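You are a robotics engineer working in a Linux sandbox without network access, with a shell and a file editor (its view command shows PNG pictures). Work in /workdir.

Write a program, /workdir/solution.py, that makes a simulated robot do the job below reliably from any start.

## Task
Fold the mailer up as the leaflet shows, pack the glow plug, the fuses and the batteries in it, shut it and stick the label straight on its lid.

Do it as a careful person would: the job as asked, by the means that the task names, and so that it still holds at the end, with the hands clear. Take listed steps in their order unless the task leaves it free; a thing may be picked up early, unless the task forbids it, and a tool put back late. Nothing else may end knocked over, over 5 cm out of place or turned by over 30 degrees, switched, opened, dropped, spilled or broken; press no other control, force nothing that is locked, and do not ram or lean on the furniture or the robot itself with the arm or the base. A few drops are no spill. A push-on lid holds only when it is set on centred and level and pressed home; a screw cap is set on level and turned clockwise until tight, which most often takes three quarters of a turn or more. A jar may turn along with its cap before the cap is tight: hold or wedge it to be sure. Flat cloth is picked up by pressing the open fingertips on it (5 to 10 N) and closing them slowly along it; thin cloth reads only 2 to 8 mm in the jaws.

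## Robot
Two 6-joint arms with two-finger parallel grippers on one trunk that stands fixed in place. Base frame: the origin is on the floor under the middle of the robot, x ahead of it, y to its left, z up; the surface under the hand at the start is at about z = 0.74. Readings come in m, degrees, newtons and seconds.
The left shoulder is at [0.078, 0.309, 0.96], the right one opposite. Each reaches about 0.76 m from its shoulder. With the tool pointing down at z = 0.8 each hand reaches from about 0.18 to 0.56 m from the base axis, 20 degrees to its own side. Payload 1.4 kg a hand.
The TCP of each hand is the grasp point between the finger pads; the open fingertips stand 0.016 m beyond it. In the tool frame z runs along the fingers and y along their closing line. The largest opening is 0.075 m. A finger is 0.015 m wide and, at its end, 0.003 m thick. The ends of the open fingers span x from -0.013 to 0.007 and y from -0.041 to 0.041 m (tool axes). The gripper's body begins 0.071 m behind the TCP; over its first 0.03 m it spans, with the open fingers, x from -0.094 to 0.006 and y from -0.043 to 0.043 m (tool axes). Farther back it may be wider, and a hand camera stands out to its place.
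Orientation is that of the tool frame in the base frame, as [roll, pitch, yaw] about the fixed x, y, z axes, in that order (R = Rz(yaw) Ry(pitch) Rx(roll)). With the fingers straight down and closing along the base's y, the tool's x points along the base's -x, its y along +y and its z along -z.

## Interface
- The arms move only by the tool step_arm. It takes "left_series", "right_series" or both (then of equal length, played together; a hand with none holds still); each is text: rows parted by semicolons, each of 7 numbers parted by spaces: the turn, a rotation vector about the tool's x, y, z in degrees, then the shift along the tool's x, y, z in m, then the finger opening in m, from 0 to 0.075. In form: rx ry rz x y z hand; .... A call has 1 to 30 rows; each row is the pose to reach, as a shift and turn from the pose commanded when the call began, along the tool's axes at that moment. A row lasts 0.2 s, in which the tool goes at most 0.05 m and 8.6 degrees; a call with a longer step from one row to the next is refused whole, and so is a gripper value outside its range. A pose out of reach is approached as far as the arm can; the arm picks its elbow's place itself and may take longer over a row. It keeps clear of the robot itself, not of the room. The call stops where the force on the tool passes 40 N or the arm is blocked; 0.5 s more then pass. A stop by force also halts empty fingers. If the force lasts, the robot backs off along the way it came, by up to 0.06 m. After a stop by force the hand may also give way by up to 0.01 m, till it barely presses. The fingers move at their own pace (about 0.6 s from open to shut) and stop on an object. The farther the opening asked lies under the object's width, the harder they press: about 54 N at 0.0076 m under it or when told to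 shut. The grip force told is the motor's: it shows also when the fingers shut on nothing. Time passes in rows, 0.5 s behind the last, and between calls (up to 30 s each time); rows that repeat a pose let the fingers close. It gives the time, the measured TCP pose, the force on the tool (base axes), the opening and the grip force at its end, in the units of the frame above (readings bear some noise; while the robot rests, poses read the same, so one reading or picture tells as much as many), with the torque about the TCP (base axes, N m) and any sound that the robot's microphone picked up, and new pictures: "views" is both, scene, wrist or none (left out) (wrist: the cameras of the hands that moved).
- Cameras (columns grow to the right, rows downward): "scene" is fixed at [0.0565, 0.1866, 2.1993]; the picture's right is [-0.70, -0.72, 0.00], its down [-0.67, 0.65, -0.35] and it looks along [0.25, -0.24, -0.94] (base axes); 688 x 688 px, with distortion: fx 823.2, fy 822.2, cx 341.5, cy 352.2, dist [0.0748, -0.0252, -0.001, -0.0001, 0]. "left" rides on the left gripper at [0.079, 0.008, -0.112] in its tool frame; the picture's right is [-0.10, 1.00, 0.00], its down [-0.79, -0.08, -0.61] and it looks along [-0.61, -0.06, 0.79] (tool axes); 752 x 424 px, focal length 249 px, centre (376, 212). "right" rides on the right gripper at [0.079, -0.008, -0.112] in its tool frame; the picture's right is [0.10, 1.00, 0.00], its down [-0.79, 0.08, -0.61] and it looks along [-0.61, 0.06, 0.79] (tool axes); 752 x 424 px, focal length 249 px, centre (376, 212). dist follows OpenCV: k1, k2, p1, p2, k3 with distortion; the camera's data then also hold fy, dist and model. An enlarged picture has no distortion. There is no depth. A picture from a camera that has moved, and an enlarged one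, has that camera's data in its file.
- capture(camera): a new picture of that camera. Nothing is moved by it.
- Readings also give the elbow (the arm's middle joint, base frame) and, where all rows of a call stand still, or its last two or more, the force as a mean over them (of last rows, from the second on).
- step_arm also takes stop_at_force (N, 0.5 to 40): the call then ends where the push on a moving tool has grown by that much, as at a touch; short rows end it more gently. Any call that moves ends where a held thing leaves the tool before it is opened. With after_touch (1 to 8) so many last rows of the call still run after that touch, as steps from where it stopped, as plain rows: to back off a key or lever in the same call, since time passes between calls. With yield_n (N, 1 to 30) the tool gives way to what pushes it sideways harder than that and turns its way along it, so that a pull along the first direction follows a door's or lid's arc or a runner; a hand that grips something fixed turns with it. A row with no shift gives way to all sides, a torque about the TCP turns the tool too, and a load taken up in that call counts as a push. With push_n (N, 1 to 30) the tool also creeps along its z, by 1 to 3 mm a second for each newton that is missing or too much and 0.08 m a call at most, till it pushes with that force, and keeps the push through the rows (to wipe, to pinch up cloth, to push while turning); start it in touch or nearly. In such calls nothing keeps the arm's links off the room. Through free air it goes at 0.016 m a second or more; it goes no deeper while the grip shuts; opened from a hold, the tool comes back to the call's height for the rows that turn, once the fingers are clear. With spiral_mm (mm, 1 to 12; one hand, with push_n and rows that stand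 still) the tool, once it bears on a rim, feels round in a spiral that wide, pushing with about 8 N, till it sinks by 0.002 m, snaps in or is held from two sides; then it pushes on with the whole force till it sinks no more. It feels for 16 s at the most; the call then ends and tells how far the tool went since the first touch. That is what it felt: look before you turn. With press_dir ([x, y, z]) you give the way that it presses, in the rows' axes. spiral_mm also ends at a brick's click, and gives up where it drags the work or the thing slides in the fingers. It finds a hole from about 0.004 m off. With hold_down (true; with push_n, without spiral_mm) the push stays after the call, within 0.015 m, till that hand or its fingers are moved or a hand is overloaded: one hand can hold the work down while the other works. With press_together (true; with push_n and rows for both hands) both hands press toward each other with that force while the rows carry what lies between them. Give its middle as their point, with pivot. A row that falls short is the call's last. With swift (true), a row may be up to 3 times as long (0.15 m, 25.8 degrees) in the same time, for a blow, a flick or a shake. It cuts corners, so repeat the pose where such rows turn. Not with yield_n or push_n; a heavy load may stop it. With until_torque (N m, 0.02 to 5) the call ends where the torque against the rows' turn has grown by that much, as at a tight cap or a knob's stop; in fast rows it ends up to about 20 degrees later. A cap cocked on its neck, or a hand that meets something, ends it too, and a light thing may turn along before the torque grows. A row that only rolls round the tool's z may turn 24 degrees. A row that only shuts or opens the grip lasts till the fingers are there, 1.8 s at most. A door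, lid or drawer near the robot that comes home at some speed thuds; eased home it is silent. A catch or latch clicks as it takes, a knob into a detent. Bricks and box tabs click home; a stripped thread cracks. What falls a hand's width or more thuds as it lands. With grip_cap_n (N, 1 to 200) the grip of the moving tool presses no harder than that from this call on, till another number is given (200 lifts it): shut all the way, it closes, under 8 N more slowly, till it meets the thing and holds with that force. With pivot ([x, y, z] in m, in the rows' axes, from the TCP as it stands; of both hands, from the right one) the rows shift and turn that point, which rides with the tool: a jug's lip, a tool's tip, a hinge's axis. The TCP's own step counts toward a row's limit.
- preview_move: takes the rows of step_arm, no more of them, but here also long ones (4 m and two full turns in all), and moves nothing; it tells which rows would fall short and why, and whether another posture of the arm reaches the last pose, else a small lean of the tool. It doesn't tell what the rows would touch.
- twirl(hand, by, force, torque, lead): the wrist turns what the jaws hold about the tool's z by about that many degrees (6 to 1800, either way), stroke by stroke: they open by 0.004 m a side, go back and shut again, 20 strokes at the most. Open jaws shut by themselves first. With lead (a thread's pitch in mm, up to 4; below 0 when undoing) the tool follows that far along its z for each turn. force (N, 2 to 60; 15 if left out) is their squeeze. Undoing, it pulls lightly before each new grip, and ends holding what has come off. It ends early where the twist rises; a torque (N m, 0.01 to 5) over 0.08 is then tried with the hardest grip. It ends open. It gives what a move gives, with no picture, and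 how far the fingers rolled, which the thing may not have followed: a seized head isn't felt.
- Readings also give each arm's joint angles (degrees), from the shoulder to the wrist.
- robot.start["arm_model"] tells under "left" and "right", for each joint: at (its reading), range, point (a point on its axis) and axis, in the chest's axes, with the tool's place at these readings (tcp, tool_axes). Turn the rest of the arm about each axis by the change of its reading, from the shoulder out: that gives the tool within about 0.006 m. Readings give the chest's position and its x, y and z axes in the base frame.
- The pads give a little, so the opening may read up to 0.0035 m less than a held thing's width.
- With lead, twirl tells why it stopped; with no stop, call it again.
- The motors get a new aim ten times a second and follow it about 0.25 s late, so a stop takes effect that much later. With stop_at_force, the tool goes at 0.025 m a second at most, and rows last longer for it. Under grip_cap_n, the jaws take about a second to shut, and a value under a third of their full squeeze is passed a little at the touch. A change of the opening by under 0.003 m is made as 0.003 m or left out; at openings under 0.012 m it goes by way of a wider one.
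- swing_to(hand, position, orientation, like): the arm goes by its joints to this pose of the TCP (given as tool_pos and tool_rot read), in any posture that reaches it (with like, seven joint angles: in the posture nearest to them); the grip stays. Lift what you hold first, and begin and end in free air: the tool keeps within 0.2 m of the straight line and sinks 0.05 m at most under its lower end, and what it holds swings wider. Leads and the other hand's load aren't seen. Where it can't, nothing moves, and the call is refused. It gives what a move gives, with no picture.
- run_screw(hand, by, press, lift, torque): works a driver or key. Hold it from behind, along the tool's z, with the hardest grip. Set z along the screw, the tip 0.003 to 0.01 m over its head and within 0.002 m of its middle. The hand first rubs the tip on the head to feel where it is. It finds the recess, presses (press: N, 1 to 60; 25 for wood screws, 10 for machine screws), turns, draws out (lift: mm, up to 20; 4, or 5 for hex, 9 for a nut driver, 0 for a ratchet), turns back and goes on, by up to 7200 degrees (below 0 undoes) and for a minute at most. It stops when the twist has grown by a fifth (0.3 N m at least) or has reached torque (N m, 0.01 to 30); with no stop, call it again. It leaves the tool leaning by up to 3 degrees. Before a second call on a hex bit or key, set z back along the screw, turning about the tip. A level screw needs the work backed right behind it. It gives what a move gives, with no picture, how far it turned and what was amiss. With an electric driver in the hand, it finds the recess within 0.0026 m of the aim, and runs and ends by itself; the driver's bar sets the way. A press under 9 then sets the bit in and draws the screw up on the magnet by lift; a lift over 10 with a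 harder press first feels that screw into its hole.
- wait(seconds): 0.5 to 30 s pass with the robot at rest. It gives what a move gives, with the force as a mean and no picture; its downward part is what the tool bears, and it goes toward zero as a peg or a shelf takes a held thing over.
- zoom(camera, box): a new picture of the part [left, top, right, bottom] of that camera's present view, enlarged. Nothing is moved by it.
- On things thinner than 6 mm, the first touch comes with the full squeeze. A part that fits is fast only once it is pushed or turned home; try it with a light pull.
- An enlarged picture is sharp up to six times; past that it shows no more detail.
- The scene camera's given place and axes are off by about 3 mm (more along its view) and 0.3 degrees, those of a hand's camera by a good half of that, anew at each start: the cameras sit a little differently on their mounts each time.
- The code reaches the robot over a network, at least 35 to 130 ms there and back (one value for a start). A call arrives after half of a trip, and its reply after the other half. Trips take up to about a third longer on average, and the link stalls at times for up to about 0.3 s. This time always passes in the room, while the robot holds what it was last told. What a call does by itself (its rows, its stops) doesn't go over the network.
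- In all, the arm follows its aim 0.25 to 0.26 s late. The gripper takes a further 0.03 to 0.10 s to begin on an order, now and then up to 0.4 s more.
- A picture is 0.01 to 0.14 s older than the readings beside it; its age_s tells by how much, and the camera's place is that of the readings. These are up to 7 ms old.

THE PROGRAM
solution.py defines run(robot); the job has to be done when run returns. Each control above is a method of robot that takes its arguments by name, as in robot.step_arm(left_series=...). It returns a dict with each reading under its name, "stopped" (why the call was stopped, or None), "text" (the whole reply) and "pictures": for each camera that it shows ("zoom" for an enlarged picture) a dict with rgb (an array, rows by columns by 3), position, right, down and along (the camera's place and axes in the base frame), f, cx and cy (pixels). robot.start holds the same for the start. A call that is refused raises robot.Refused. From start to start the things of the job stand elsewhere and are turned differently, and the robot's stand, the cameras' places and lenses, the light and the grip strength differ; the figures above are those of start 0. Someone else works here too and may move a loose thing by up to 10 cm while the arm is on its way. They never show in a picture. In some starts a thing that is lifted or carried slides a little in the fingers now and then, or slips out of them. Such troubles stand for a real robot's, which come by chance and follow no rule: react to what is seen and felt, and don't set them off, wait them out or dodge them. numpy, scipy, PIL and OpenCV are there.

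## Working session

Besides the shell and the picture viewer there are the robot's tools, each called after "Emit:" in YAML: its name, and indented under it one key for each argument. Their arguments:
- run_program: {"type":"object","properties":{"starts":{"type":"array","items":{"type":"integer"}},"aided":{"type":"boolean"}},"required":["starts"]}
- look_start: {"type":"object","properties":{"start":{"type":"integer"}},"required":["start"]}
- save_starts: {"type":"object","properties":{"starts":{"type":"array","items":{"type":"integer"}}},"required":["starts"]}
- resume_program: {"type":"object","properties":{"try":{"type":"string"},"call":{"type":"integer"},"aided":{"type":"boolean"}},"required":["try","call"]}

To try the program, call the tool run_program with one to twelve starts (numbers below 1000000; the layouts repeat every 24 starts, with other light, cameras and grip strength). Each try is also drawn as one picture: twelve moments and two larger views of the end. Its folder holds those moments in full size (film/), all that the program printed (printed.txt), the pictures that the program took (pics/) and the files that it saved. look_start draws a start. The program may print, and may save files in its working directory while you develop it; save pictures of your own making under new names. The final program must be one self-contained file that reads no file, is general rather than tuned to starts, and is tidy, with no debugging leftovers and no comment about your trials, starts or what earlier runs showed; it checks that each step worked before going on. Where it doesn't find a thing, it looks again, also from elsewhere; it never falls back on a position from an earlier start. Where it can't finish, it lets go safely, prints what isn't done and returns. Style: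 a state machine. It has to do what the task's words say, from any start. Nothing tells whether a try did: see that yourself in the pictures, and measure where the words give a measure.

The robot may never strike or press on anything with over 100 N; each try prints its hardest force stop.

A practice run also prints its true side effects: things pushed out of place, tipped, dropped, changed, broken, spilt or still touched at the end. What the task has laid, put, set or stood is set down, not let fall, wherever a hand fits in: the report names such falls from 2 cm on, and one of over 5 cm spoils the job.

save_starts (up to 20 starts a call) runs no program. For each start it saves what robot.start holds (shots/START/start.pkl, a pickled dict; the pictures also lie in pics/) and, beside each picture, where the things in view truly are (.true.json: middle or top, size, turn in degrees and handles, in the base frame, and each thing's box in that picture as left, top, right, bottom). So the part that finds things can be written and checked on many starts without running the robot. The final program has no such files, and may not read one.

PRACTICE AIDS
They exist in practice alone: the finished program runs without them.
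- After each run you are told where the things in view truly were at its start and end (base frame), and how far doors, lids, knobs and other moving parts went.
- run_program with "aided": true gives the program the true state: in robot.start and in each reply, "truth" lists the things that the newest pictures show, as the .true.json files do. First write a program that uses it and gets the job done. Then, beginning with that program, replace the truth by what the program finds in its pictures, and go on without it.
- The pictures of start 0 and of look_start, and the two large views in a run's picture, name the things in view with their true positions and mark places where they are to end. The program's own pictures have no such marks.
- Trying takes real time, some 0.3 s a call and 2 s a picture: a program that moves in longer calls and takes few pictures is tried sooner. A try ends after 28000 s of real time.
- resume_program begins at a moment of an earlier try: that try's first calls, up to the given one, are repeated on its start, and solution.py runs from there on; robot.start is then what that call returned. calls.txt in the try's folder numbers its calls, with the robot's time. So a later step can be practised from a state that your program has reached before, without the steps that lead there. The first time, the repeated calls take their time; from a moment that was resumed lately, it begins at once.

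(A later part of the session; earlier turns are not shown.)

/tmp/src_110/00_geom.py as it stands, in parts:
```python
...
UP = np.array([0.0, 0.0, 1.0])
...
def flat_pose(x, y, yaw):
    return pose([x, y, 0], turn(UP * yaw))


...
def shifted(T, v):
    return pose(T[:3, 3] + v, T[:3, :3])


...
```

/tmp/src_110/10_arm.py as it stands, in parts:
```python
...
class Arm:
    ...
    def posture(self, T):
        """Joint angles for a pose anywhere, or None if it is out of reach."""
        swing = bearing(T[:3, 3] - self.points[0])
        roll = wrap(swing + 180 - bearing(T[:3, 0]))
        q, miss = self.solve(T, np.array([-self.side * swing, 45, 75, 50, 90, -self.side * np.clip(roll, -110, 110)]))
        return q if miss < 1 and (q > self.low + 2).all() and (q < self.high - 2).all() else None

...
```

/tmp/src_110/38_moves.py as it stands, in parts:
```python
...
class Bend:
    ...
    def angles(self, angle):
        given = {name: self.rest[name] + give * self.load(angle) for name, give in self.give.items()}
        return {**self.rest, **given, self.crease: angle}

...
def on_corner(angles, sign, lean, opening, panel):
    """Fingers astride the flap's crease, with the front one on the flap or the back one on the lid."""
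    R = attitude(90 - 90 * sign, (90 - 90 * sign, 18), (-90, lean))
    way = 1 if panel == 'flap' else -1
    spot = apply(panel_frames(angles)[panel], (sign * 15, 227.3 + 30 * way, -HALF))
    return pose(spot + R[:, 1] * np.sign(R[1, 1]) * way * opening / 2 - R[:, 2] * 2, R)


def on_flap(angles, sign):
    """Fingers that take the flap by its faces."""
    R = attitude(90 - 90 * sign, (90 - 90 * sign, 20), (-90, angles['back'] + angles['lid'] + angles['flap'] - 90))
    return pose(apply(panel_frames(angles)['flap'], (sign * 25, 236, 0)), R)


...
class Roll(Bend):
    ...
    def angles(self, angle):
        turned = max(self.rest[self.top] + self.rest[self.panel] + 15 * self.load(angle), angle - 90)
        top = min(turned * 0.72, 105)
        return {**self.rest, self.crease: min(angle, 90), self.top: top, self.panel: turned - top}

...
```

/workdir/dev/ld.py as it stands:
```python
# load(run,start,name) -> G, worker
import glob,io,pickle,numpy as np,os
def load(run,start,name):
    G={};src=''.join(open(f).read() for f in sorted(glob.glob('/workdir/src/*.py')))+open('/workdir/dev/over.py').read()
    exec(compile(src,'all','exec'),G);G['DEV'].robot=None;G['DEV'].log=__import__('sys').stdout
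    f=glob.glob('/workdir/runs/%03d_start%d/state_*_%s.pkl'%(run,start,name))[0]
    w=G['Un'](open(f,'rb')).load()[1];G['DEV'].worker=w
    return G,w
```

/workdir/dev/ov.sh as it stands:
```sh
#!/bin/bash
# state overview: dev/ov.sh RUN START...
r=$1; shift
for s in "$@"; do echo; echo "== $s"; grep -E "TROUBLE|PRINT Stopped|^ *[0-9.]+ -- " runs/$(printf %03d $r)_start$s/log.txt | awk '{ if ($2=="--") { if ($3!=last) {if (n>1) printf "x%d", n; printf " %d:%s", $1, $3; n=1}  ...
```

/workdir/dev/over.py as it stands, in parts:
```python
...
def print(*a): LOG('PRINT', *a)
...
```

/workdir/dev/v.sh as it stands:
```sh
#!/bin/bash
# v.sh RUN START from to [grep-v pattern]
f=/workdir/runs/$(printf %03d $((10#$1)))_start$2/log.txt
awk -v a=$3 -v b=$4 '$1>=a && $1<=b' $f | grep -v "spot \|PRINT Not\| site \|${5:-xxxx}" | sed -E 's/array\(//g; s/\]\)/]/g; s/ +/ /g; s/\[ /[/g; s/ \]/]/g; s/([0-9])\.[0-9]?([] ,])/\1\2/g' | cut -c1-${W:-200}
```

Emit:
run_program:
  starts: [109,110,111,112,113,115,117,118]
  aided: true

```text
start 109: the program ran to its end; ended at 1532 s after 1045 calls; force stops 0; side effects: none; picture: runs/110_start109/film.png
truly, at the start (base frame, m): mailer middle [0.321, 0.012, 0.741], turned -100.0 degrees; glow plug middle [0.255, 0.336, 0.749], turned 150.0 degrees; mailer inside top [0.325, 0.012, 0.743], turned -100.0 degrees; fuses middle [0.617, 0.264, 0.748], turned 48.0 degrees; batteries middle [0.501, 0.196, 0.748], turned 174.0 degrees; label middle [0.493, -0.258, 0.815], turned -57.0 degrees; mailer right outer wall middle [0.299, -0.108, 0.741], turned to -0.0 degrees (shut 90.0, open 0.0); mailer right wall top middle [0.293, -0.14, 0.741], turned to 0.0 degrees (shut 90.0, open 0.0); mailer right back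 ear middle [0.383, -0.116, 0.741], turned to 0.0 degrees (shut 90.0, open 0.0); mailer left inner wall middle [0.355, 0.196, 0.741], turned to 0.0 degrees (shut 90.0, open 0.0); mailer right inner wall middle [0.287, -0.171, 0.741], turned to 0.0 degrees (shut 90.0, open 0.0); mailer left wall top middle [0.349, 0.165, 0.741], turned to 0.0 degrees (shut 90.0, open 0.0); mailer right front ear middle [0.217, -0.085, 0.741], turned to -0.0 degrees (shut 90.0, open 0.0); mailer back wall middle [0.405, -0.003, 0.741], turned to -0.0 degrees (shut 90.0, open 0.0); mailer left front ear middle [0.259, 0.141, 0.741], turned to -0.0 degrees (shut 90.0, open 0.0); mailer left outer wall middle [0.343, 0.133, 0.741], turned to -0.0 degrees (shut 90.0, open 0.0)
truly, at the end (base frame, m): label middle [0.423, -0.008, 0.799], turned -86.0 degrees; mailer right wall top middle [0.419, -0.096, 0.8], turned to 80.9 degrees (shut 90.0, open 0.0); mailer left wall top middle [0.418, 0.084, 0.8], turned to 80.3 degrees (shut 90.0, open 0.0); mailer right front ear middle [0.387, -0.096, 0.769], turned to 89.5 degrees (shut 90.0, open 0.0); mailer left front ear middle [0.387, 0.084, 0.769], turned to 89.5 degrees (shut 90.0, open 0.0); label feeder middle [0.528, -0.236, 0.777], turned -57.0 degrees; mailer right outer wall middle [0.419, -0.099, 0.771], turned to 89.6 degrees (shut 90.0, open 0.0); mailer left outer wall middle [0.418, 0.088, 0.771], turned to 89.6 degrees (shut 90.0, open 0.0); mailer right inner wall middle [0.419, -0.092, 0.772], turned to 98.3 degrees (shut 90.0, open 0.0); mailer left inner wall middle [0.418, 0.08, 0.772], turned to 98.9 degrees (shut 90.0, open 0.0); mailer right lid wing middle [0.42, -0.086, 0.776], turned to 95.4 degrees (shut 90.0,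 open 0.0); mailer left lid wing middle [0.419, 0.073, 0.776], turned to 98.9 degrees (shut 90.0, open 0.0); mailer front wall middle [0.362, -0.006, 0.77], turned to 89.4 degrees (shut 90.0, open 0.0); mailer tuck flap middle [0.365, -0.006, 0.769], turned to 88.0 degrees (shut 90.0, open 0.0); mailer lid middle [0.42, -0.006, 0.797], turned to 91.5 degrees (shut 90.0, open 0.0); mailer back wall middle [0.475, -0.006, 0.771], turned to 90.9 degrees (shut 90.0, open 0.0)
truly, parts that move: mailer right outer wall turns from 90 (shut) to 0 (open) degrees: -0 at the start, -0 to 90.5 on the way, 89.6 at the end; mailer right wall top turns from 90 (shut) to 0 (open) degrees: 0 at the start, 0 to 99.1 on the way, 80.9 at the end; mailer right back ear turns from 90 (shut) to 0 (open) degrees: 0 at the start, 0 to 144.3 on the way, 89.5 at the end; mailer left inner wall turns from 90 (shut) to 0 (open) degrees: 0 at the start, -1.6 to 105.2 on the way, 98.9 at the end; mailer right inner wall turns from 90 (shut) to 0 (open) degrees: 0 at the start, -1.6 to 109.6 on the way, 98.3 at the end; mailer left wall top turns from 90 (shut) to 0 (open) degrees: 0 at the start, 0 to 99.3 on the way, 80.3 at the end; mailer right front ear turns from 90 (shut) to 0 (open) degrees: -0 at the start, -10.4 to 149.4 on the way, 89.5 at the end; mailer back wall turns from 90 (shut) to 0 (open) degrees: -0 at the start, -0 to 131.5 on the way, 90.9 at the end

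start 110: the program ran to its end; ended at 1249 s after 844 calls; force stops 0; side effects: none; picture: runs/110_start110/film.png
truly, at the start (base frame, m): mailer middle [0.407, 0.062, 0.741], turned -63.0 degrees; glow plug middle [0.413, 0.531, 0.749], turned 69.0 degrees; mailer inside top [0.411, 0.064, 0.743], turned -63.0 degrees; fuses middle [0.699, 0.24, 0.748], turned -116.0 degrees; batteries middle [0.471, 0.377, 0.748], turned -11.0 degrees; label middle [0.607, -0.183, 0.815], turned -66.0 degrees; mailer front wall middle [0.331, 0.024, 0.741], turned to 0.0 degrees (shut 90.0, open 0.0); mailer left front ear middle [0.28, 0.127, 0.741], turned to -0.0 degrees (shut 90.0, open 0.0); mailer right front ear middle [0.384, -0.078, 0.741], turned to -0.0 degrees (shut 90.0, open 0.0); mailer left outer wall middle [0.352, 0.172, 0.741], turned to -0.0 degrees (shut 90.0, open 0.0); mailer left wall top middle [0.337, 0.2, 0.741], turned to 0.0 degrees (shut 90.0, open 0.0); mailer right outer wall middle [0.463, -0.047, 0.741], turned to -0.0 degrees (shut 90.0, open 0.0); mailer left inner wall middle [0.323, 0.229, 0.741], turned to 0.0 degrees (shut 90.0, open 0.0); mailer right wall top middle [0.478, -0.076, 0.741], turned to 0.0 degrees (shut 90.0, open 0.0); mailer back wall middle [0.484, 0.101, 0.741], turned to -0.0 degrees (shut 90.0, open 0.0); mailer left back ear middle [0.431, 0.203, 0.741], turned to 0.0 degrees (shut 90.0, open 0.0)
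truly, at the end (base frame, m): mailer middle [0.403, -0.003, 0.741], turned -91.0 degrees; label middle [0.406, -0.008, 0.799], turned -91.0 degrees; mailer right wall top middle [0.402, -0.093, 0.8], turned to 79.8 degrees (shut 90.0, open 0.0); mailer left wall top middle [0.404, 0.087, 0.8], turned to 80.4 degrees (shut 90.0, open 0.0); mailer right front ear middle [0.37, -0.093, 0.769], turned to 89.5 degrees (shut 90.0, open 0.0); mailer left front ear middle [0.372, 0.087, 0.769], turned to 89.5 degrees (shut 90.0, open 0.0); mailer right outer wall middle [0.402, -0.097, 0.771], turned to 89.6 degrees (shut 90.0, open 0.0); mailer left outer wall middle [0.404, 0.09, 0.771], turned to 89.6 degrees (shut 90.0, open 0.0); mailer right inner wall middle [0.402, -0.089, 0.772], turned to 99.4 degrees (shut 90.0, open 0.0); mailer right lid wing middle [0.402, -0.085, 0.776], turned to 90.8 degrees (shut 90.0, open 0.0); mailer left inner wall middle [0.404, 0.083, 0.772], turned to 98.8 degrees (shut 90.0, open 0.0); mailer left lid wing middle [0.404, 0.075, 0.776], turned to 100.6 degrees (shut 90.0, open 0.0); mailer front wall middle [0.346, -0.002, 0.77], turned to 89.4 degrees (shut 90.0, open 0.0); mailer tuck flap middle [0.349, -0.002, 0.769], turned to 88.0 degrees (shut 90.0, open 0.0); mailer lid middle [0.403, -0.003, 0.797], turned to 91.5 degrees (shut 90.0, open 0.0); mailer back wall middle [0.459, -0.004, 0.771], turned to 90.9 degrees (shut 90.0, open 0.0)
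truly, parts that move: mailer front wall turns from 90 (shut) to 0 (open) degrees: 0 at the start, 0 to 141.2 on the way, 89.4 at the end; mailer left front ear turns from 90 (shut) to 0 (open) degrees: -0 at the start, -13.4 to 167.4 on the way, 89.5 at the end; mailer right front ear turns from 90 (shut) to 0 (open) degrees: -0 at the start, -13.4 to 145.6 on the way, 89.5 at the end; mailer left outer wall turns from 90 (shut) to 0 (open) degrees: -0 at the start, -0 to 90.5 on the way, 89.6 at the end; mailer left wall top turns from 90 (shut) to 0 (open) degrees: 0 at the start, 0 to 99.5 on the way, 80.4 at the end; mailer right outer wall turns from 90 (shut) to 0 (open) degrees: -0 at the start, -0 to 90.5 on the way, 89.6 at the end; mailer left inner wall turns from 90 (shut) to 0 (open) degrees: 0 at the start, -1.6 to 105.6 on the way, 98.8 at the end; mailer right wall top turns from 90 (shut) to 0 (open) degrees: 0 at the start, 0 to 98.7 on the way, 79.8 at the end

start 111: the program ran to its end; ended at 1541 s after 1066 calls; force stops 1, the hardest at 40 N; side effects: none; picture: runs/110_start111/film.png
truly, at the start (base frame, m): mailer middle [0.526, 0.04, 0.741], turned 74.0 degrees; glow plug middle [0.348, 0.369, 0.749], turned -117.0 degrees; mailer inside top [0.522, 0.041, 0.743], turned 74.0 degrees; fuses middle [0.438, 0.427, 0.748], turned 154.0 degrees; batteries middle [0.582, 0.396, 0.748], turned 38.0 degrees; label middle [0.454, -0.271, 0.815], turned -93.0 degrees; mailer left lid wing middle [0.334, -0.014, 0.741], turned to 0.0 degrees (shut 90.0, open 0.0); mailer left back ear middle [0.414, -0.048, 0.741], turned to 0.0 degrees (shut 90.0, open 0.0); mailer tuck flap middle [0.285, 0.107, 0.741], turned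 to -0.0 degrees (shut 90.0, open 0.0); mailer lid middle [0.362, 0.085, 0.741], turned to -0.0 degrees (shut 90.0, open 0.0); mailer back wall middle [0.443, 0.063, 0.741], turned to -0.0 degrees (shut 90.0, open 0.0); mailer left wall top middle [0.484, -0.109, 0.741], turned to 0.0 degrees (shut 90.0, open 0.0); mailer left inner wall middle [0.476, -0.14, 0.741], turned to 0.0 degrees (shut 90.0, open 0.0); mailer left outer wall middle [0.493, -0.078, 0.741], turned to -0.0 degrees (shut 90.0, open 0.0); mailer right lid wing middle [0.389, 0.185, 0.741], turned to 0.0 degrees (shut 90.0, open 0.0); mailer right back ear middle [0.475, 0.173, 0.741], turned to 0.0 degrees (shut 90.0, open 0.0)
truly, at the end (base frame, m): mailer middle [0.424, -0.026, 0.741], turned -94.0 degrees; label middle [0.429, -0.024, 0.799], turned -92.0 degrees; label feeder middle [0.495, -0.273, 0.777], turned -93.0 degrees; mailer right wall top middle [0.419, -0.116, 0.8], turned to 89.8 degrees (shut 90.0, open 0.0); mailer left wall top middle [0.43, 0.064, 0.8], turned to 79.7 degrees (shut 90.0, open 0.0); mailer left front ear middle [0.398, 0.066, 0.769], turned to 89.5 degrees (shut 90.0, open 0.0); mailer right outer wall middle [0.419, -0.12, 0.771], turned to 89.5 degrees (shut 90.0, open 0.0); mailer left outer wall middle [0.43, 0.067, 0.771], turned to 89.6 degrees (shut 90.0, open 0.0); mailer left inner wall middle [0.43, 0.06, 0.772], turned to 99.4 degrees (shut 90.0, open 0.0); mailer right inner wall middle [0.419, -0.113, 0.771], turned to 89.5 degrees (shut 90.0, open 0.0); mailer right lid wing middle [0.42, -0.106, 0.776], turned to 97.0 degrees (shut 90.0, open 0.0); mailer left lid wing middle [0.43, 0.052, 0.776], turned to 100.9 degrees (shut 90.0, open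 0.0); mailer front wall middle [0.368, -0.023, 0.77], turned to 89.4 degrees (shut 90.0, open 0.0); mailer tuck flap middle [0.371, -0.023, 0.769], turned to 88.0 degrees (shut 90.0, open 0.0); mailer lid middle [0.425, -0.026, 0.797], turned to 91.5 degrees (shut 90.0, open 0.0); mailer back wall middle [0.48, -0.03, 0.771], turned to 90.9 degrees (shut 90.0, open 0.0)
truly, parts that move: mailer left lid wing turns from 90 (shut) to 0 (open) degrees: 0 at the start, -0.3 to 172 on the way, 100.9 at the end; mailer left back ear turns from 90 (shut) to 0 (open) degrees: 0 at the start, 0 to 149.4 on the way, 89.5 at the end; mailer tuck flap turns from 90 (shut) to 0 (open) degrees: -0 at the start, -0 to 105.4 on the way, 88 at the end; mailer lid turns from 90 (shut) to 0 (open) degrees: -0 at the start, -11.4 to 91.5 on the way, 91.5 at the end; mailer back wall turns from 90 (shut) to 0 (open) degrees: -0 at the start, -0 to 134.1 on the way, 90.9 at the end; mailer left wall top turns from 90 (shut) to 0 (open) degrees: 0 at the start, 0 to 99.6 on the way, 79.7 at the end; mailer left inner wall turns from 90 (shut) to 0 (open) degrees: 0 at the start, -1.5 to 107.1 on the way, 99.4 at the end; mailer left outer wall turns from 90 (shut) to 0 (open) degrees: -0 at the start, -0 to 90.5 on the way, 89.6 at the end

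start 112: the program ran to its end; ended at 1185 s after 822 calls; force stops 0; side effects: none; picture: runs/110_start112/film.png
truly, at the start (base frame, m): mailer middle [0.468, 0.114, 0.741], turned 32.0 degrees; glow plug middle [0.573, 0.411, 0.749], turned -18.0 degrees; mailer inside top [0.465, 0.118, 0.743], turned 32.0 degrees; fuses middle [0.434, 0.454, 0.748], turned 2.0 degrees; batteries middle [0.527, 0.52, 0.748], turned 24.0 degrees; label middle [0.459, -0.262, 0.815], turned -77.0 degrees; mailer left inner wall middle [0.31, 0.014, 0.741], turned to 0.0 degrees (shut 90.0, open 0.0); mailer left wall top middle [0.337, 0.031, 0.741], turned to 0.0 degrees (shut 90.0, open 0.0); mailer left outer wall middle [0.364, 0.049, 0.741], turned to -0.0 degrees (shut 90.0, open 0.0); mailer left front ear middle [0.416, -0.018, 0.741], turned to -0.0 degrees (shut 90.0, open 0.0); mailer left back ear middle [0.326, 0.124, 0.741], turned to 0.0 degrees (shut 90.0, open 0.0); mailer left lid wing middle [0.289, 0.203, 0.741], turned to 0.0 degrees (shut 90.0, open 0.0); mailer front wall middle [0.513, 0.043, 0.741], turned to 0.0 degrees (shut 90.0, open 0.0); mailer back wall middle [0.422, 0.187, 0.741], turned to -0.0 degrees (shut 90.0, open 0.0); mailer tuck flap middle [0.334, 0.325, 0.741], turned to -0.0 degrees (shut 90.0, open 0.0); mailer lid middle [0.377, 0.257, 0.741], turned to -0.0 degrees (shut 90.0, open 0.0)
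truly, at the end (base frame, m): mailer middle [0.421, -0.02, 0.741], turned -95.0 degrees; label middle [0.428, -0.023, 0.799], turned -94.0 degrees; label feeder middle [0.498, -0.253, 0.777], turned -77.0 degrees; mailer right wall top middle [0.414, -0.11, 0.8], turned to 83.3 degrees (shut 90.0, open 0.0); mailer left wall top middle [0.428, 0.07, 0.8], turned to 80.5 degrees (shut 90.0, open 0.0); mailer left front ear middle [0.396, 0.072, 0.769], turned to 89.5 degrees (shut 90.0, open 0.0); mailer right front ear middle [0.382, -0.107, 0.769], turned to 89.5 degrees (shut 90.0, open 0.0); mailer right outer wall middle [0.413, -0.113, 0.771], turned to 89.6 degrees (shut 90.0, open 0.0); mailer left outer wall middle [0.428, 0.073, 0.771], turned to 89.6 degrees (shut 90.0, open 0.0); mailer right inner wall middle [0.414, -0.106, 0.772], turned to 95.9 degrees (shut 90.0, open 0.0); mailer left inner wall middle [0.428, 0.066, 0.772], turned to 98.7 degrees (shut 90.0, open 0.0); mailer right lid wing middle [0.415, -0.098, 0.776], turned to 99.3 degrees (shut 90.0, open 0.0); mailer left lid wing middle [0.428, 0.058, 0.776], turned to 99.1 degrees (shut 90.0, open 0.0); mailer front wall middle [0.364, -0.015, 0.77], turned to 89.4 degrees (shut 90.0, open 0.0); mailer tuck flap middle [0.367, -0.016, 0.769], turned to 88.0 degrees (shut 90.0, open 0.0); mailer lid middle [0.421, -0.02, 0.797], turned to 91.5 degrees (shut 90.0, open 0.0)
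truly, parts that move: mailer left inner wall turns from 90 (shut) to 0 (open) degrees: 0 at the start, -1.6 to 110.6 on the way, 98.7 at the end; mailer left wall top turns from 90 (shut) to 0 (open) degrees: 0 at the start, 0 to 99.7 on the way, 80.5 at the end; mailer left outer wall turns from 90 (shut) to 0 (open) degrees: -0 at the start, -0 to 90.5 on the way, 89.6 at the end; mailer left front ear turns from 90 (shut) to 0 (open) degrees: -0 at the start, -6.4 to 158.5 on the way, 89.5 at the end; mailer left back ear turns from 90 (shut) to 0 (open) degrees: 0 at the start, 0 to 146.9 on the way, 89.5 at the end; mailer left lid wing turns from 90 (shut) to 0 (open) degrees: 0 at the start, 0 to 172 on the way, 99.1 at the end; mailer front wall turns from 90 (shut) to 0 (open) degrees: 0 at the start, 0 to 137.9 on the way, 89.4 at the end; mailer back wall turns from 90 (shut) to 0 (open) degrees: -0 at the start, -0 to 133.7 on the way, 90.9 at the end

start 113: the program ran to its end; ended at 1091 s after 749 calls; force stops 0; side effects: none; picture: runs/110_start113/film.png
truly, at the start (base frame, m): mailer middle [0.44, 0.1, 0.741], turned 34.0 degrees; glow plug middle [0.41, 0.392, 0.749], turned -175.0 degrees; mailer inside top [0.438, 0.104, 0.743], turned 34.0 degrees; fuses middle [0.553, 0.447, 0.748], turned -180.0 degrees; batteries middle [0.413, 0.481, 0.748], turned 6.0 degrees; label middle [0.59, -0.283, 0.815], turned -59.0 degrees; mailer left inner wall middle [0.285, -0.004, 0.741], turned to 0.0 degrees (shut 90.0, open 0.0); mailer left wall top middle [0.312, 0.014, 0.741], turned to 0.0 degrees (shut 90.0, open 0.0); mailer left outer wall middle [0.338, 0.032, 0.741], turned to -0.0 degrees (shut 90.0, open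 0.0); mailer left back ear middle [0.298, 0.106, 0.741], turned to 0.0 degrees (shut 90.0, open 0.0); mailer tuck flap middle [0.3, 0.307, 0.741], turned to -0.0 degrees (shut 90.0, open 0.0); mailer left front ear middle [0.392, -0.034, 0.741], turned to -0.0 degrees (shut 90.0, open 0.0); mailer lid middle [0.345, 0.241, 0.741], turned to -0.0 degrees (shut 90.0, open 0.0); mailer right lid wing middle [0.43, 0.299, 0.741], turned to 0.0 degrees (shut 90.0, open 0.0); mailer left lid wing middle [0.259, 0.184, 0.741], turned to 0.0 degrees (shut 90.0, open 0.0); mailer back wall middle [0.392, 0.171, 0.741], turned to -0.0 degrees (shut 90.0, open 0.0)
truly, at the end (base frame, m): mailer middle [0.427, 0.005, 0.741], turned -90.0 degrees; glow plug middle [0.398, 0.012, 0.752], turned 93.0 degrees; mailer inside top [0.431, 0.005, 0.743], turned -90.0 degrees; fuses middle [0.44, 0.032, 0.751], turned -179.0 degrees; batteries middle [0.438, -0.023, 0.751], turned 0.0 degrees; label middle [0.59, -0.283, 0.815], turned -59.0 degrees; mailer left wall top middle [0.426, 0.095, 0.799], turned to 93.8 degrees (shut 90.0, open 0.0); mailer right wall top middle [0.428, -0.085, 0.8], turned to 81.1 degrees (shut 90.0, open 0.0); mailer left lid wing middle [0.464, 0.083, 0.856], turned to 100.3 degrees (shut 90.0, open 0.0); mailer right lid wing middle [0.465, -0.074, 0.856], turned to 97.4 degrees (shut 90.0, open 0.0); mailer left outer wall middle [0.426, 0.098, 0.771], turned to 89.5 degrees (shut 90.0, open 0.0); mailer right outer wall middle [0.428, -0.089, 0.771], turned to 89.6 degrees (shut 90.0, open 0.0); mailer left inner wall middle [0.426, 0.091, 0.771], turned to 85.4 degrees (shut 90.0, open 0.0); mailer right inner wall middle [0.428, -0.082, 0.772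], turned to 98.1 degrees (shut 90.0, open 0.0); mailer tuck flap middle [0.465, 0.005, 0.924], turned to 55.7 degrees (shut 90.0, open 0.0); mailer front wall middle [0.371, 0.004, 0.77], turned to 90.2 degrees (shut 90.0, open 0.0)
truly, parts that move: mailer left inner wall turns from 90 (shut) to 0 (open) degrees: 0 at the start, -1.6 to 104.2 on the way, 85.4 at the end; mailer left wall top turns from 90 (shut) to 0 (open) degrees: 0 at the start, 0 to 99 on the way, 93.8 at the end; mailer left outer wall turns from 90 (shut) to 0 (open) degrees: -0 at the start, -0 to 90.5 on the way, 89.5 at the end; mailer left back ear turns from 90 (shut) to 0 (open) degrees: 0 at the start, 0 to 142.6 on the way, 89.5 at the end; mailer tuck flap turns from 90 (shut) to 0 (open) degrees: -0 at the start, -0 to 100 on the way, 55.7 at the end; mailer left front ear turns from 90 (shut) to 0 (open) degrees: -0 at the start, -6.8 to 168.9 on the way, 89.5 at the end; mailer lid turns from 90 (shut) to 0 (open) degrees: -0 at the start, -9.3 to 13.7 on the way, -0.5 at the end; mailer right lid wing turns from 90 (shut) to 0 (open) degrees: 0 at the start, 0 to 169.2 on the way, 97.4 at the end

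start 115: the program ran to its end; ended at 1397 s after 969 calls; force stops 0; side effects: none; picture: runs/110_start115/film.png
truly, at the start (base frame, m): mailer middle [0.417, -0.001, 0.741], turned -123.0 degrees; glow plug middle [0.359, 0.457, 0.749], turned -142.0 degrees; mailer inside top [0.42, -0.003, 0.743], turned -123.0 degrees; fuses middle [0.342, 0.332, 0.748], turned 22.0 degrees; batteries middle [0.631, 0.27, 0.748], turned 143.0 degrees; label middle [0.596, -0.271, 0.815], turned -122.0 degrees; mailer right front ear middle [0.284, -0.051, 0.741], turned to -0.0 degrees (shut 90.0, open 0.0); mailer front wall middle [0.345, 0.045, 0.741], turned to 0.0 degrees (shut 90.0, open 0.0); mailer right outer wall middle [0.35, -0.104, 0.741], turned to -0.0 degrees (shut 90.0, open 0.0); mailer left front ear middle [0.409, 0.141, 0.741], turned to -0.0 degrees (shut 90.0, open 0.0); mailer right wall top middle [0.333, -0.131, 0.741], turned to 0.0 degrees (shut 90.0, open 0.0); mailer right inner wall middle [0.315, -0.158, 0.741], turned to 0.0 degrees (shut 90.0, open 0.0); mailer right back ear middle [0.425, -0.143, 0.741], turned to 0.0 degrees (shut 90.0, open 0.0); mailer left wall top middle [0.501, 0.129, 0.741], turned to 0.0 degrees (shut 90.0, open 0.0); mailer left outer wall middle [0.483, 0.102, 0.741], turned to -0.0 degrees (shut 90.0, open 0.0); mailer left inner wall middle [0.518, 0.156, 0.741], turned to 0.0 degrees (shut 90.0, open 0.0)
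truly, at the end (base frame, m): mailer middle [0.408, -0.009, 0.741], turned -93.0 degrees; label middle [0.414, -0.004, 0.799], turned -91.0 degrees; mailer right wall top middle [0.404, -0.099, 0.8], turned to 82.4 degrees (shut 90.0, open 0.0); mailer left wall top middle [0.412, 0.081, 0.799], turned to 93.2 degrees (shut 90.0, open 0.0); mailer left front ear middle [0.38, 0.082, 0.769], turned to 89.5 degrees (shut 90.0, open 0.0); mailer right front ear middle [0.372, -0.098, 0.769], turned to 89.5 degrees (shut 90.0, open 0.0); mailer right outer wall middle [0.404, -0.102, 0.771], turned to 89.6 degrees (shut 90.0, open 0.0); mailer left outer wall middle [0.412, 0.084, 0.771], turned to 89.5 degrees (shut 90.0, open 0.0); mailer right inner wall middle [0.404, -0.095, 0.772], turned to 96.8 degrees (shut 90.0, open 0.0); mailer left inner wall middle [0.412, 0.077, 0.771], turned to 86.1 degrees (shut 90.0, open 0.0); mailer right lid wing middle [0.405, -0.088, 0.776], turned to 99.1 degrees (shut 90.0, open 0.0); mailer left lid wing middle [0.412, 0.069, 0.776], turned to 100.1 degrees (shut 90.0, open 0.0); mailer front wall middle [0.351, -0.006, 0.77], turned to 89.4 degrees (shut 90.0, open 0.0); mailer tuck flap middle [0.354, -0.007, 0.769], turned to 88.0 degrees (shut 90.0, open 0.0); mailer lid middle [0.408, -0.009, 0.797], turned to 91.5 degrees (shut 90.0, open 0.0); label feeder middle [0.631, -0.293, 0.777], turned -122.0 degrees
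truly, parts that move: mailer right front ear turns from 90 (shut) to 0 (open) degrees: -0 at the start, -10.4 to 144.4 on the way, 89.5 at the end; mailer front wall turns from 90 (shut) to 0 (open) degrees: 0 at the start, 0 to 139.8 on the way, 89.4 at the end; mailer right outer wall turns from 90 (shut) to 0 (open) degrees: -0 at the start, -0.2 to 90.5 on the way, 89.6 at the end; mailer left front ear turns from 90 (shut) to 0 (open) degrees: -0 at the start, -10.4 to 167.5 on the way, 89.5 at the end; mailer right wall top turns from 90 (shut) to 0 (open) degrees: 0 at the start, 0 to 99.3 on the way, 82.4 at the end; mailer right inner wall turns from 90 (shut) to 0 (open) degrees: 0 at the start, 0 to 110.2 on the way, 96.8 at the end; mailer right back ear turns from 90 (shut) to 0 (open) degrees: 0 at the start, 0 to 143 on the way, 89.5 at the end; mailer left wall top turns from 90 (shut) to 0 (open) degrees: 0 at the start, -0.1 to 98.9 on the way, 93.2 at the end

start 117: the program ran to its end; ended at 1186 s after 827 calls; force stops 0; side effects: none; picture: runs/110_start117/film.png
truly, at the start (base frame, m): mailer middle [0.479, 0.113, 0.741], turned 30.0 degrees; glow plug middle [0.571, 0.367, 0.749], turned -19.0 degrees; mailer inside top [0.477, 0.117, 0.743], turned 30.0 degrees; fuses middle [0.349, 0.496, 0.748], turned 96.0 degrees; batteries middle [0.561, 0.467, 0.748], turned -168.0 degrees; label middle [0.654, -0.166, 0.815], turned -102.0 degrees; mailer tuck flap middle [0.353, 0.329, 0.741], turned to -0.0 degrees (shut 90.0, open 0.0); mailer left inner wall middle [0.318, 0.019, 0.741], turned to 0.0 degrees (shut 90.0, open 0.0); mailer left wall top middle [0.345, 0.035, 0.741], turned to -0.0 degrees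 (shut 90.0, open 0.0); mailer left outer wall middle [0.373, 0.052, 0.741], turned to -0.0 degrees (shut 90.0, open 0.0); mailer lid middle [0.393, 0.26, 0.741], turned to -0.0 degrees (shut 90.0, open 0.0); mailer left back ear middle [0.337, 0.128, 0.741], turned to 0.0 degrees (shut 90.0, open 0.0); mailer right lid wing middle [0.482, 0.313, 0.741], turned to 0.0 degrees (shut 90.0, open 0.0); mailer left lid wing middle [0.304, 0.208, 0.741], turned to 0.0 degrees (shut 90.0, open 0.0); mailer left front ear middle [0.422, -0.017, 0.741], turned to -0.0 degrees (shut 90.0, open 0.0); mailer back wall middle [0.436, 0.187, 0.741], turned to -0.0 degrees (shut 90.0, open 0.0)
truly, at the end (base frame, m): mailer middle [0.418, -0.011, 0.741], turned -92.0 degrees; label middle [0.421, -0.01, 0.799], turned -91.0 degrees; mailer left wall top middle [0.421, 0.079, 0.8], turned to 80.0 degrees (shut 90.0, open 0.0); mailer right wall top middle [0.415, -0.101, 0.8], turned to 81.8 degrees (shut 90.0, open 0.0); mailer left front ear middle [0.389, 0.08, 0.769], turned to 89.5 degrees (shut 90.0, open 0.0); mailer right front ear middle [0.383, -0.1, 0.769], turned to 89.5 degrees (shut 90.0, open 0.0); mailer left outer wall middle [0.421, 0.082, 0.771], turned to 89.6 degrees (shut 90.0, open 0.0); mailer right outer wall middle [0.414, -0.105, 0.771], turned to 89.6 degrees (shut 90.0, open 0.0); mailer left inner wall middle [0.421, 0.075, 0.772], turned to 99.2 degrees (shut 90.0, open 0.0); mailer right inner wall middle [0.415, -0.098, 0.772], turned to 97.4 degrees (shut 90.0, open 0.0); mailer right lid wing middle [0.416, -0.091, 0.776], turned to 95.2 degrees (shut 90.0, open 0.0); mailer left lid wing middle [0.421, 0.067, 0.776], turned to 98.9 degrees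 (shut 90.0, open 0.0); mailer front wall middle [0.361, -0.009, 0.77], turned to 89.4 degrees (shut 90.0, open 0.0); mailer tuck flap middle [0.364, -0.01, 0.769], turned to 88.0 degrees (shut 90.0, open 0.0); mailer lid middle [0.418, -0.011, 0.797], turned to 91.5 degrees (shut 90.0, open 0.0); mailer back wall middle [0.474, -0.013, 0.771], turned to 90.9 degrees (shut 90.0, open 0.0)
truly, parts that move: mailer tuck flap turns from 90 (shut) to 0 (open) degrees: -0 at the start, -0 to 105.9 on the way, 88 at the end; mailer left inner wall turns from 90 (shut) to 0 (open) degrees: 0 at the start, -1.6 to 110 on the way, 99.2 at the end; mailer left wall top turns from 90 (shut) to 0 (open) degrees: -0 at the start, -0 to 98.9 on the way, 80 at the end; mailer left outer wall turns from 90 (shut) to 0 (open) degrees: -0 at the start, -0 to 90.5 on the way, 89.6 at the end; mailer lid turns from 90 (shut) to 0 (open) degrees: -0 at the start, -10.3 to 91.5 on the way, 91.5 at the end; mailer left back ear turns from 90 (shut) to 0 (open) degrees: 0 at the start, 0 to 141.8 on the way, 89.5 at the end; mailer right lid wing turns from 90 (shut) to 0 (open) degrees: 0 at the start, 0 to 165.7 on the way, 95.2 at the end; mailer left lid wing turns from 90 (shut) to 0 (open) degrees: 0 at the start, 0 to 172 on the way, 98.9 at the end

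start 118: the program ran to its end; ended at 1337 s after 965 calls; force stops 0; side effects: none; picture: runs/110_start118/film.png
truly, at the start (base frame, m): mailer middle [0.377, -0.014, 0.741], turned -98.0 degrees; glow plug middle [0.358, 0.307, 0.749], turned 74.0 degrees; mailer inside top [0.381, -0.014, 0.743], turned -98.0 degrees; fuses middle [0.653, 0.159, 0.748], turned 16.0 degrees; batteries middle [0.53, 0.198, 0.748], turned 45.0 degrees; label middle [0.433, -0.455, 0.815], turned -56.0 degrees; mailer right front ear middle [0.277, -0.115, 0.741], turned to -0.0 degrees (shut 90.0, open 0.0); mailer left inner wall middle [0.404, 0.171, 0.741], turned to 0.0 degrees (shut 90.0, open 0.0); mailer right outer wall middle [0.359, -0.135, 0.741], turned to -0.0 degrees (shut 90.0, open 0.0); mailer left wall top middle [0.399, 0.139, 0.741], turned to 0.0 degrees (shut 90.0, open 0.0); mailer right wall top middle [0.354, -0.167, 0.741], turned to 0.0 degrees (shut 90.0, open 0.0); mailer left front ear middle [0.31, 0.112, 0.741], turned to -0.0 degrees (shut 90.0, open 0.0); mailer left outer wall middle [0.395, 0.107, 0.741], turned to -0.0 degrees (shut 90.0, open 0.0); mailer right inner wall middle [0.349, -0.198, 0.741], turned to 0.0 degrees (shut 90.0, open 0.0); mailer front wall middle [0.292, -0.001, 0.741], turned to 0.0 degrees (shut 90.0, open 0.0); mailer right back ear middle [0.443, -0.14, 0.741], turned to 0.0 degrees (shut 90.0, open 0.0)
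truly, at the end (base frame, m): mailer middle [0.428, -0.122, 0.741], turned -90.0 degrees; label middle [0.435, -0.12, 0.799], turned -90.0 degrees; label feeder middle [0.467, -0.432, 0.777], turned -56.0 degrees; mailer right wall top middle [0.429, -0.212, 0.8], turned to 81.1 degrees (shut 90.0, open 0.0); mailer left wall top middle [0.428, -0.032, 0.8], turned to 80.6 degrees (shut 90.0, open 0.0); mailer right front ear middle [0.397, -0.212, 0.769], turned to 89.5 degrees (shut 90.0, open 0.0); mailer left front ear middle [0.396, -0.032, 0.769], turned to 89.5 degrees (shut 90.0, open 0.0); mailer right outer wall middle [0.429, -0.215, 0.771], turned to 89.6 degrees (shut 90.0, open 0.0); mailer left outer wall middle [0.428, -0.028, 0.771], turned to 89.6 degrees (shut 90.0, open 0.0); mailer right inner wall middle [0.429, -0.208, 0.772], turned to 98.1 degrees (shut 90.0, open 0.0); mailer left inner wall middle [0.428, -0.036, 0.772], turned to 98.6 degrees (shut 90.0, open 0.0); mailer right lid wing middle [0.429, -0.202, 0.776], turned to 96.3 degrees (shut 90.0, open 0.0); mailer left lid wing middle [0.428, -0.043, 0.776], turned to 99.2 degrees (shut 90.0, open 0.0); mailer front wall middle [0.371, -0.122, 0.77], turned to 89.4 degrees (shut 90.0, open 0.0); mailer tuck flap middle [0.374, -0.122, 0.769], turned to 88.0 degrees (shut 90.0, open 0.0); mailer lid middle [0.429, -0.122, 0.797], turned to 91.5 degrees (shut 90.0, open 0.0)
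truly, parts that move: mailer right front ear turns from 90 (shut) to 0 (open) degrees: -0 at the start, -8 to 140.1 on the way, 89.5 at the end; mailer left inner wall turns from 90 (shut) to 0 (open) degrees: 0 at the start, -1.6 to 105.1 on the way, 98.6 at the end; mailer right outer wall turns from 90 (shut) to 0 (open) degrees: -0 at the start, -0 to 90.5 on the way, 89.6 at the end; mailer left wall top turns from 90 (shut) to 0 (open) degrees: 0 at the start, 0 to 99.6 on the way, 80.6 at the end; mailer right wall top turns from 90 (shut) to 0 (open) degrees: 0 at the start, 0 to 99.4 on the way, 81.1 at the end; mailer left front ear turns from 90 (shut) to 0 (open) degrees: -0 at the start, -8 to 162.5 on the way, 89.5 at the end; mailer left outer wall turns from 90 (shut) to 0 (open) degrees: -0 at the start, -0 to 90.5 on the way, 89.6 at the end; mailer right inner wall turns from 90 (shut) to 0 (open) degrees: 0 at the start, -0.6 to 110 on the way, 98.1 at the end
```

```bash
cd /workdir; dev/ov.sh 110 109 110 111 112 113 115 117 118 | cut -c1-520; grep -h "wiped\|label plan" runs/110_*/log.txt | cut -c1-80
```

```text
== 109
 9:survey 31:move_cartonx2 90:move_mailerx3 186:move_cartonx2 239:move_mailerx2 348:raise_wallsx4 493:move_mailer 523:fold_earsx2 580:move_mailer 611:fold_earsx2 668:move_mailer 699:roll_sidesx6 968:move_mailer 1003:pack 1031:set_carton_in 1047:check_packingx2 1074:move_carton 1099:pack
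    1103.9 TROUBLE set_carton_in stopped in row 9 (left hand): the held thing left the tool; the commanded pose is now the measured one
 1103:set_carton_in 1116:recover 1135:set_carton_in 1141:check_packing 1174:pack 1197:set_carton_in 1204:check_packing 1229:pack 1255:set_carton_in 1261:check_packing 1313:fold_wingsx2 1406:fold_flap 1439:shut_lid 1473:peel_label 1502:lay_label 1523:smooth_label 1530:finish
== 110
 9:survey 28:move_cartonx2 84:move_mailerx3 229:raise_wallsx4 383:move_mailer 414:fold_earsx2 479:move_mailer 509:fold_earsx2 569:roll_sidesx6 803:move_mailer 831:pack 854:set_carton_in 869:check_packingx2 897:pack 922:set_carton_in 929:check_packing 949:pack 971:set_carton_in 978:check_packing 1029:fold_wingsx2 1125:fold_flap 1158:shut_lid 1193:peel_label 1219:lay_label 1241:smooth_label 1247:finish
== 111
 16:survey 24:lay_plan 53:move_carton 76:move_mailerx4 233:raise_walls 255:move_mailerx2 323:raise_wallsx3 421:move_mailer 451:fold_earsx4 573:move_carton 596:move_mailer 626:roll_sidesx3
    741.6 TROUBLE roll_sides stopped in row 6 (right hand): the force on the tool passed its limit at 40 N (the readings are from after the stop); the commanded pose is now t
 741:roll_sides 760:recover 815:roll_sides 828:seat_tabsx5
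    933.5 TROUBLE seat_tabs the right hand did not come down on the card
 933:seat_tabs 947:recover 968:seat_tabs 994:roll_sidesx2 1083:move_mailer 1110:pack 1132:set_carton_in 1151:check_packingx2 1172:packx2 1212:set_carton_in 1219:check_packing 1247:pack 1272:set_carton_in 1278:check_packing 1330:fold_wingsx2 1415:fold_flap 1448:shut_lid 1483:peel_label 1511:lay_label 1534:smooth_label 1539:finish
== 112
 9:survey 29:move_carton 61:move_mailer 123:raise_wallsx4 262:move_mailer 292:fold_earsx5 456:roll_sidesx3 540:move_mailer 606:roll_sidesx3 739:move_mailer 772:pack 794:set_carton_in 814:check_packingx2 841:pack 861:set_carton_in 868:check_packing 891:pack 916:set_carton_in 923:check_packing 974:fold_wingsx2 1058:fold_flap 1091:shut_lid 1128:peel_label 1156:lay_label 1178:smooth_label 1184:finish
== 113
 8:survey 35:move_carton 67:move_mailer 103:raise_wallsx4 251:move_mailer 281:fold_earsx4 413:roll_sidesx2 468:move_mailer 501:roll_sidesx4 694:move_mailer 727:pack 750:set_carton_in 768:check_packingx2 795:pack 822:set_carton_in 828:check_packing 855:pack 875:set_carton_in 882:check_packing 931:fold_wingsx2 1023:fold_flap
    1023.7 TROUBLE shut_lid the right hand cannot reach its place
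 1039:recover
    1039.3 TROUBLE shut_lid the right hand cannot reach its place
 1052:recover
    1052.1 TROUBLE shut_lid the right hand cannot reach its place
 1064:recover
    1064.9 TROUBLE shut_lid the right hand cannot reach its place
 1077:recover
    1077.8 PRINT Stopped: shutting the lid: it does not succeed

== 115
 8:survey 12:lay_plan 43:move_cartonx2 102:move_mailer
    134.8 TROUBLE move_mailer a hand cannot follow its way
 134:move_mailer 146:recover 184:move_mailerx2 252:raise_wallsx2 306:move_carton 337:raise_wallsx2 401:move_mailer 431:fold_earsx4 577:move_mailer 609:fold_earsx2 669:roll_sidesx6 933:move_mailer 967:pack 991:set_carton_in 1006:check_packingx2 1037:pack 1061:set_carton_in 1068:check_packing 1092:pack 1118:set_carton_in 1124:check_packing 1176:fold_wingsx2 1270:fold_flap 1307:shut_lid 1341:peel_label 1367:lay_label 1390:smooth_label 1396:finish
== 117
 11:survey 16:lay_plan 39:move_carton 72:move_mailer 107:raise_walls 135:move_mailer 164:raise_walls 188:move_carton 220:raise_wallsx2 284:move_mailer 316:fold_earsx2 378:move_mailer 409:fold_earsx2 469:roll_sidesx6 721:move_mailer 753:pack 776:set_carton_in 792:check_packingx2 826:pack 847:set_carton_in 853:check_packing 877:pack 905:set_carton_in 911:check_packing 963:fold_wingsx2 1050:fold_flap 1087:shut_lid 1124:peel_label 1155:lay_label 1178:smooth_label 1184:finish
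== 118
 16:survey 20:lay_plan 44:move_cartonx4 153:move_mailerx3 303:raise_walls 334:move_mailer 378:raise_wallsx3 477:move_mailer 505:fold_earsx4 622:roll_sidesx6 851:move_mailer 885:pack 906:set_carton_in 923:check_packingx3 963:move_carton 986:pack 1004:set_carton_in 1010:check_packing 1032:pack 1049:set_carton_in 1055:check_packing 1105:fold_wingsx2 1191:fold_flap 1224:shut_lid 1253:move_mailer 1282:peel_label 1310:lay_label 1331:smooth_label 1336:finish
1439.7 label plan (np.float64(22.38083087303327), (180, 40, 56))
1519.5 wiped l [  5.1 -44.7  59.9] aim [  3.  -36.   65.1] F [0.6 2.2 5.7] | fr=
1158.8 label plan (np.float64(26.87080255417785), (0, 20, 56))
1237.8 wiped l [  3.7 -49.1  60.4] aim [  3.  -36.   65.1] F [0.5 2.5 5.3] | fr=
1448.3 label plan (np.float64(23.845802554177858), (0, 20, 45))
1529.9 wiped l [  5.5 -46.3  62.5] aim [  3.  -36.   65.1] F [0.4 2.7 5.8] | fr=
1091.6 label plan (np.float64(26.110673273821277), (0, 20, 56))
1174.7 wiped l [  4.3 -47.   59.6] aim [  3.  -36.   65.1] F [-0.3  2.4  6.1] | 
1307.4 label plan (np.float64(26.870802554177892), (0, 20, 56))
1386.3 wiped l [  5.2 -48.7  61.7] aim [  3.  -36.   65.1] F [0.1 2.3 5.7] | fr=
1087.3 label plan (np.float64(26.870802554177942), (0, 20, 56))
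1174.5 wiped l [  6.8 -44.8  62.2] aim [  3.  -36.   65.1] F [0.2 2.  7.6] | fr=
1224.1 label plan (np.float64(17.50447495381984), (180, 0, 56))
1253.3 label plan (np.float64(18.69199794566194), (180, 0, 56))
1327.2 wiped l [  6.5 -45.4  61.1] aim [  3.  -36.   65.1] F [2.4 2.6 6. ] | fr=
```

```bash
cd /workdir; W=170 dev/v.sh 110 113 960 1030
```

```text
960 stroke 48/45 off 3 push 1 out 0 l [-114 34 119] aim [-112 37 119] F [-2 3 -0] | fr=90 RB=90 Rou=90 Rto=81 Rin=98 LB=90 Lou=90 Lto=81 Lin=98 Lwi=37 @427,3,-90 t0
961 stroke 74/75 off 2 push 1 out 0 l [-99 23 119] aim [-97 25 119] F [-3 2 -0] | fr=90 RB=90 Rou=90 Rto=81 Rin=98 LB=90 Lou=90 Lto=81 Lin=98 Lwi=69 @427,3,-90 t0
962 stroke 99/100 off 3 push 1 out -0 l [-81 20 117] aim [-80 22 120] F [-1 3 -1] | fr=90 RB=90 Rou=90 Rto=81 Rin=98 LB=90 Lou=90 Lto=81 Lin=98 Lwi=100 @427,3,-90 t0
964 stroke 122/125 off 3 push 2 out -0 l [-65 31 119] aim [-63 33 122] F [-2 -4 1] | fr=90 li=-3 Rou=90 Rto=81 Rin=98 LB=90 Lou=90 Lto=81 Lin=98 Lwi=125 @427,3,-90 t0
965 stroke 164/168 off 5 push 2 out -0 l [-49 59 115] aim [-47 61 119] F [-2 -5 2] | fr=90 li=-8 fl=14 RB=90 Rou=90 Rto=81 Rin=98 LB=90 Lto=81 Lwi=172 @427,3,-90 t0
966 stroke 167/168 off 3 push 3 out -0 l [-48 60 117] aim [-47 61 119] F [-1 -5 1] | fr=90 li=-9 fl=14 RB=90 Rou=90 Rto=81 Rin=98 LB=90 Lto=81 Lwi=172 @427,3,-90 t0
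969 dwell l [-48 61 117] aim [-47 61 119] F [-1 -5 2] | fr=90 li=-9 fl=14 RB=90 Rou=90 Rto=81 Rin=98 LB=90 Lto=81 Lwi=172 @427,3,-90 t0
969 !card -1 row 0 l:left wing 9
977 see66 lr ok 390/44 d0,0,0 fl=14() Rto=88(81) Rin=92(98) Lto=88(81) Lin=92(98) Lwi=100(100)
984 see67 lr ok 771/92 d3,1,0 Rto=88(81) Rin=92(98) Lto=88(81) Lin=92(98)
984 -- fold_wings | fl=13(14) Rto=88(81) Rin=92(98) Lto=88(81) Lin=92(98) Lwi=100(100) @431,4,-90 @427,3,-90 t0 c678
988 see68 lr ok 771/68 d0,1,0 Rto=88(81) Rin=92(98) Lto=88(81) Lin=92(98)
995 see69 lr ok 472/47 d-1,0,0 Lto=88(81) Lin=92(98)
1000 hold l [-84 -16 59] aim [-89 -12 65] F [-1 -0 19] | fr=90 ba=89 fl=14 LF=90 LB=90 Lou=90 Lto=95 Lin=85 Lwi=100 @427,4,-90 t0
1005 !card -1 row 0 r:flap 3
1007 pinched r [24 59 182] aim [25 60 180] F [0 -0 3] w 2 | fr=90 li=-3 fl=14 Rwi=97 LF=90 LB=90 Lou=90 Lto=95 Lin=85 Lwi=100 @427,4,-90 t0
1012 turned 102 r [24 69 167] aim [25 71 166] F [1 -3 3] w 2 | fr=90 li=-9 fl=100 Rwi=97 LF=90 LB=90 Lou=90 Lto=95 Lin=85 Lwi=100 @427,4,-90 t0
1023 see70 lr ok 490/58 d-1,-0,-0 Lto=88(94) Lin=92(85)
1023 -- fold_flap | fl=54(56) Lin=92(85) @430,5,-89 @427,5,-90 t0 c703
1023 TROUBLE shut_lid the right hand cannot reach its place
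```

```bash
cd /workdir; cat > /tmp/t.py <<'E'
import sys,glob,json; sys.path.insert(0,'/workdir/dev')
from ld import load
import numpy as np, builtins
G,w=load(110,113,'take_stock703')
globals().update(G); print=builtins.print
r=w.right; print(r.offset,w.angles['lid'],w.angles['flap']); r.low[2]=5
def el(T):
    q=r.posture(T); return -1 if q is None else round(q[2])
for x,y in ((440,10),(430,5),(424,-5),(412,-5),(412,-25),(424,-30)):
    M=flat_pose(x,y,-90); out=[]
    for lid,flap in((-3,54),(3,58)):
        A={**w.angles,'lid':lid,'flap':flap}
        out.append([el(M@shifted(on_corner(A,1,lean,50,'flap'),UP*z)) for lean,z in((10,30),(10,15),(10,0),(20,30),(20,15),(20,0))])
    A=w.angles
    st=[(5,70,10,50),(8,95,8,50),(14,116,3,44),(24,116,0,39),(45,116,15,39)]
    out.append([el(M@on_corner({**A,'lid':l,'flap':f},1,lean,o,'flap')) for l,f,lean,o in st])
    T=on_flap({**A,'lid':-2,'flap':14},1)
    out.append([el(M@shifted(T,-T[:3,2]*b)) for b in (55,0)])
    print(x,y,out)
E
python3 /tmp/t.py
```

```text
[ 0.8  0.4 -0.7  0.1  2.4 -2.3] -1.352394131870726 54.2573889255254
440 10 [[-1, 17, 33, 52, 57, 61], [31, 40, 46, 60, 64, 68], [52, 56, 53, 57, 92], [50, 56]]
430 5 [[25, 36, 43, 58, 62, 66], [42, 48, 53, 65, 69, 72], [59, 62, 59, 63, 95], [56, 62]]
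424 -5 [[38, 45, 50, 63, 67, 71], [49, 54, 59, 69, 73, 76], [64, 67, 64, 68, 99], [61, 66]]
412 -5 [[46, 51, 56, 67, 71, 75], [55, 60, 64, 73, 77, 80], [68, 71, 69, 72, 102], [66, 71]]
412 -25 [[52, 57, 62, 72, 75, 79], [60, 65, 68, 77, 81, 84], [73, 75, 73, 76, 105], [70, 75]]
424 -30 [[48, 53, 58, 69, 73, 76], [57, 61, 65, 75, 78, 82], [70, 72, 70, 73, 104], [66, 72]]
```

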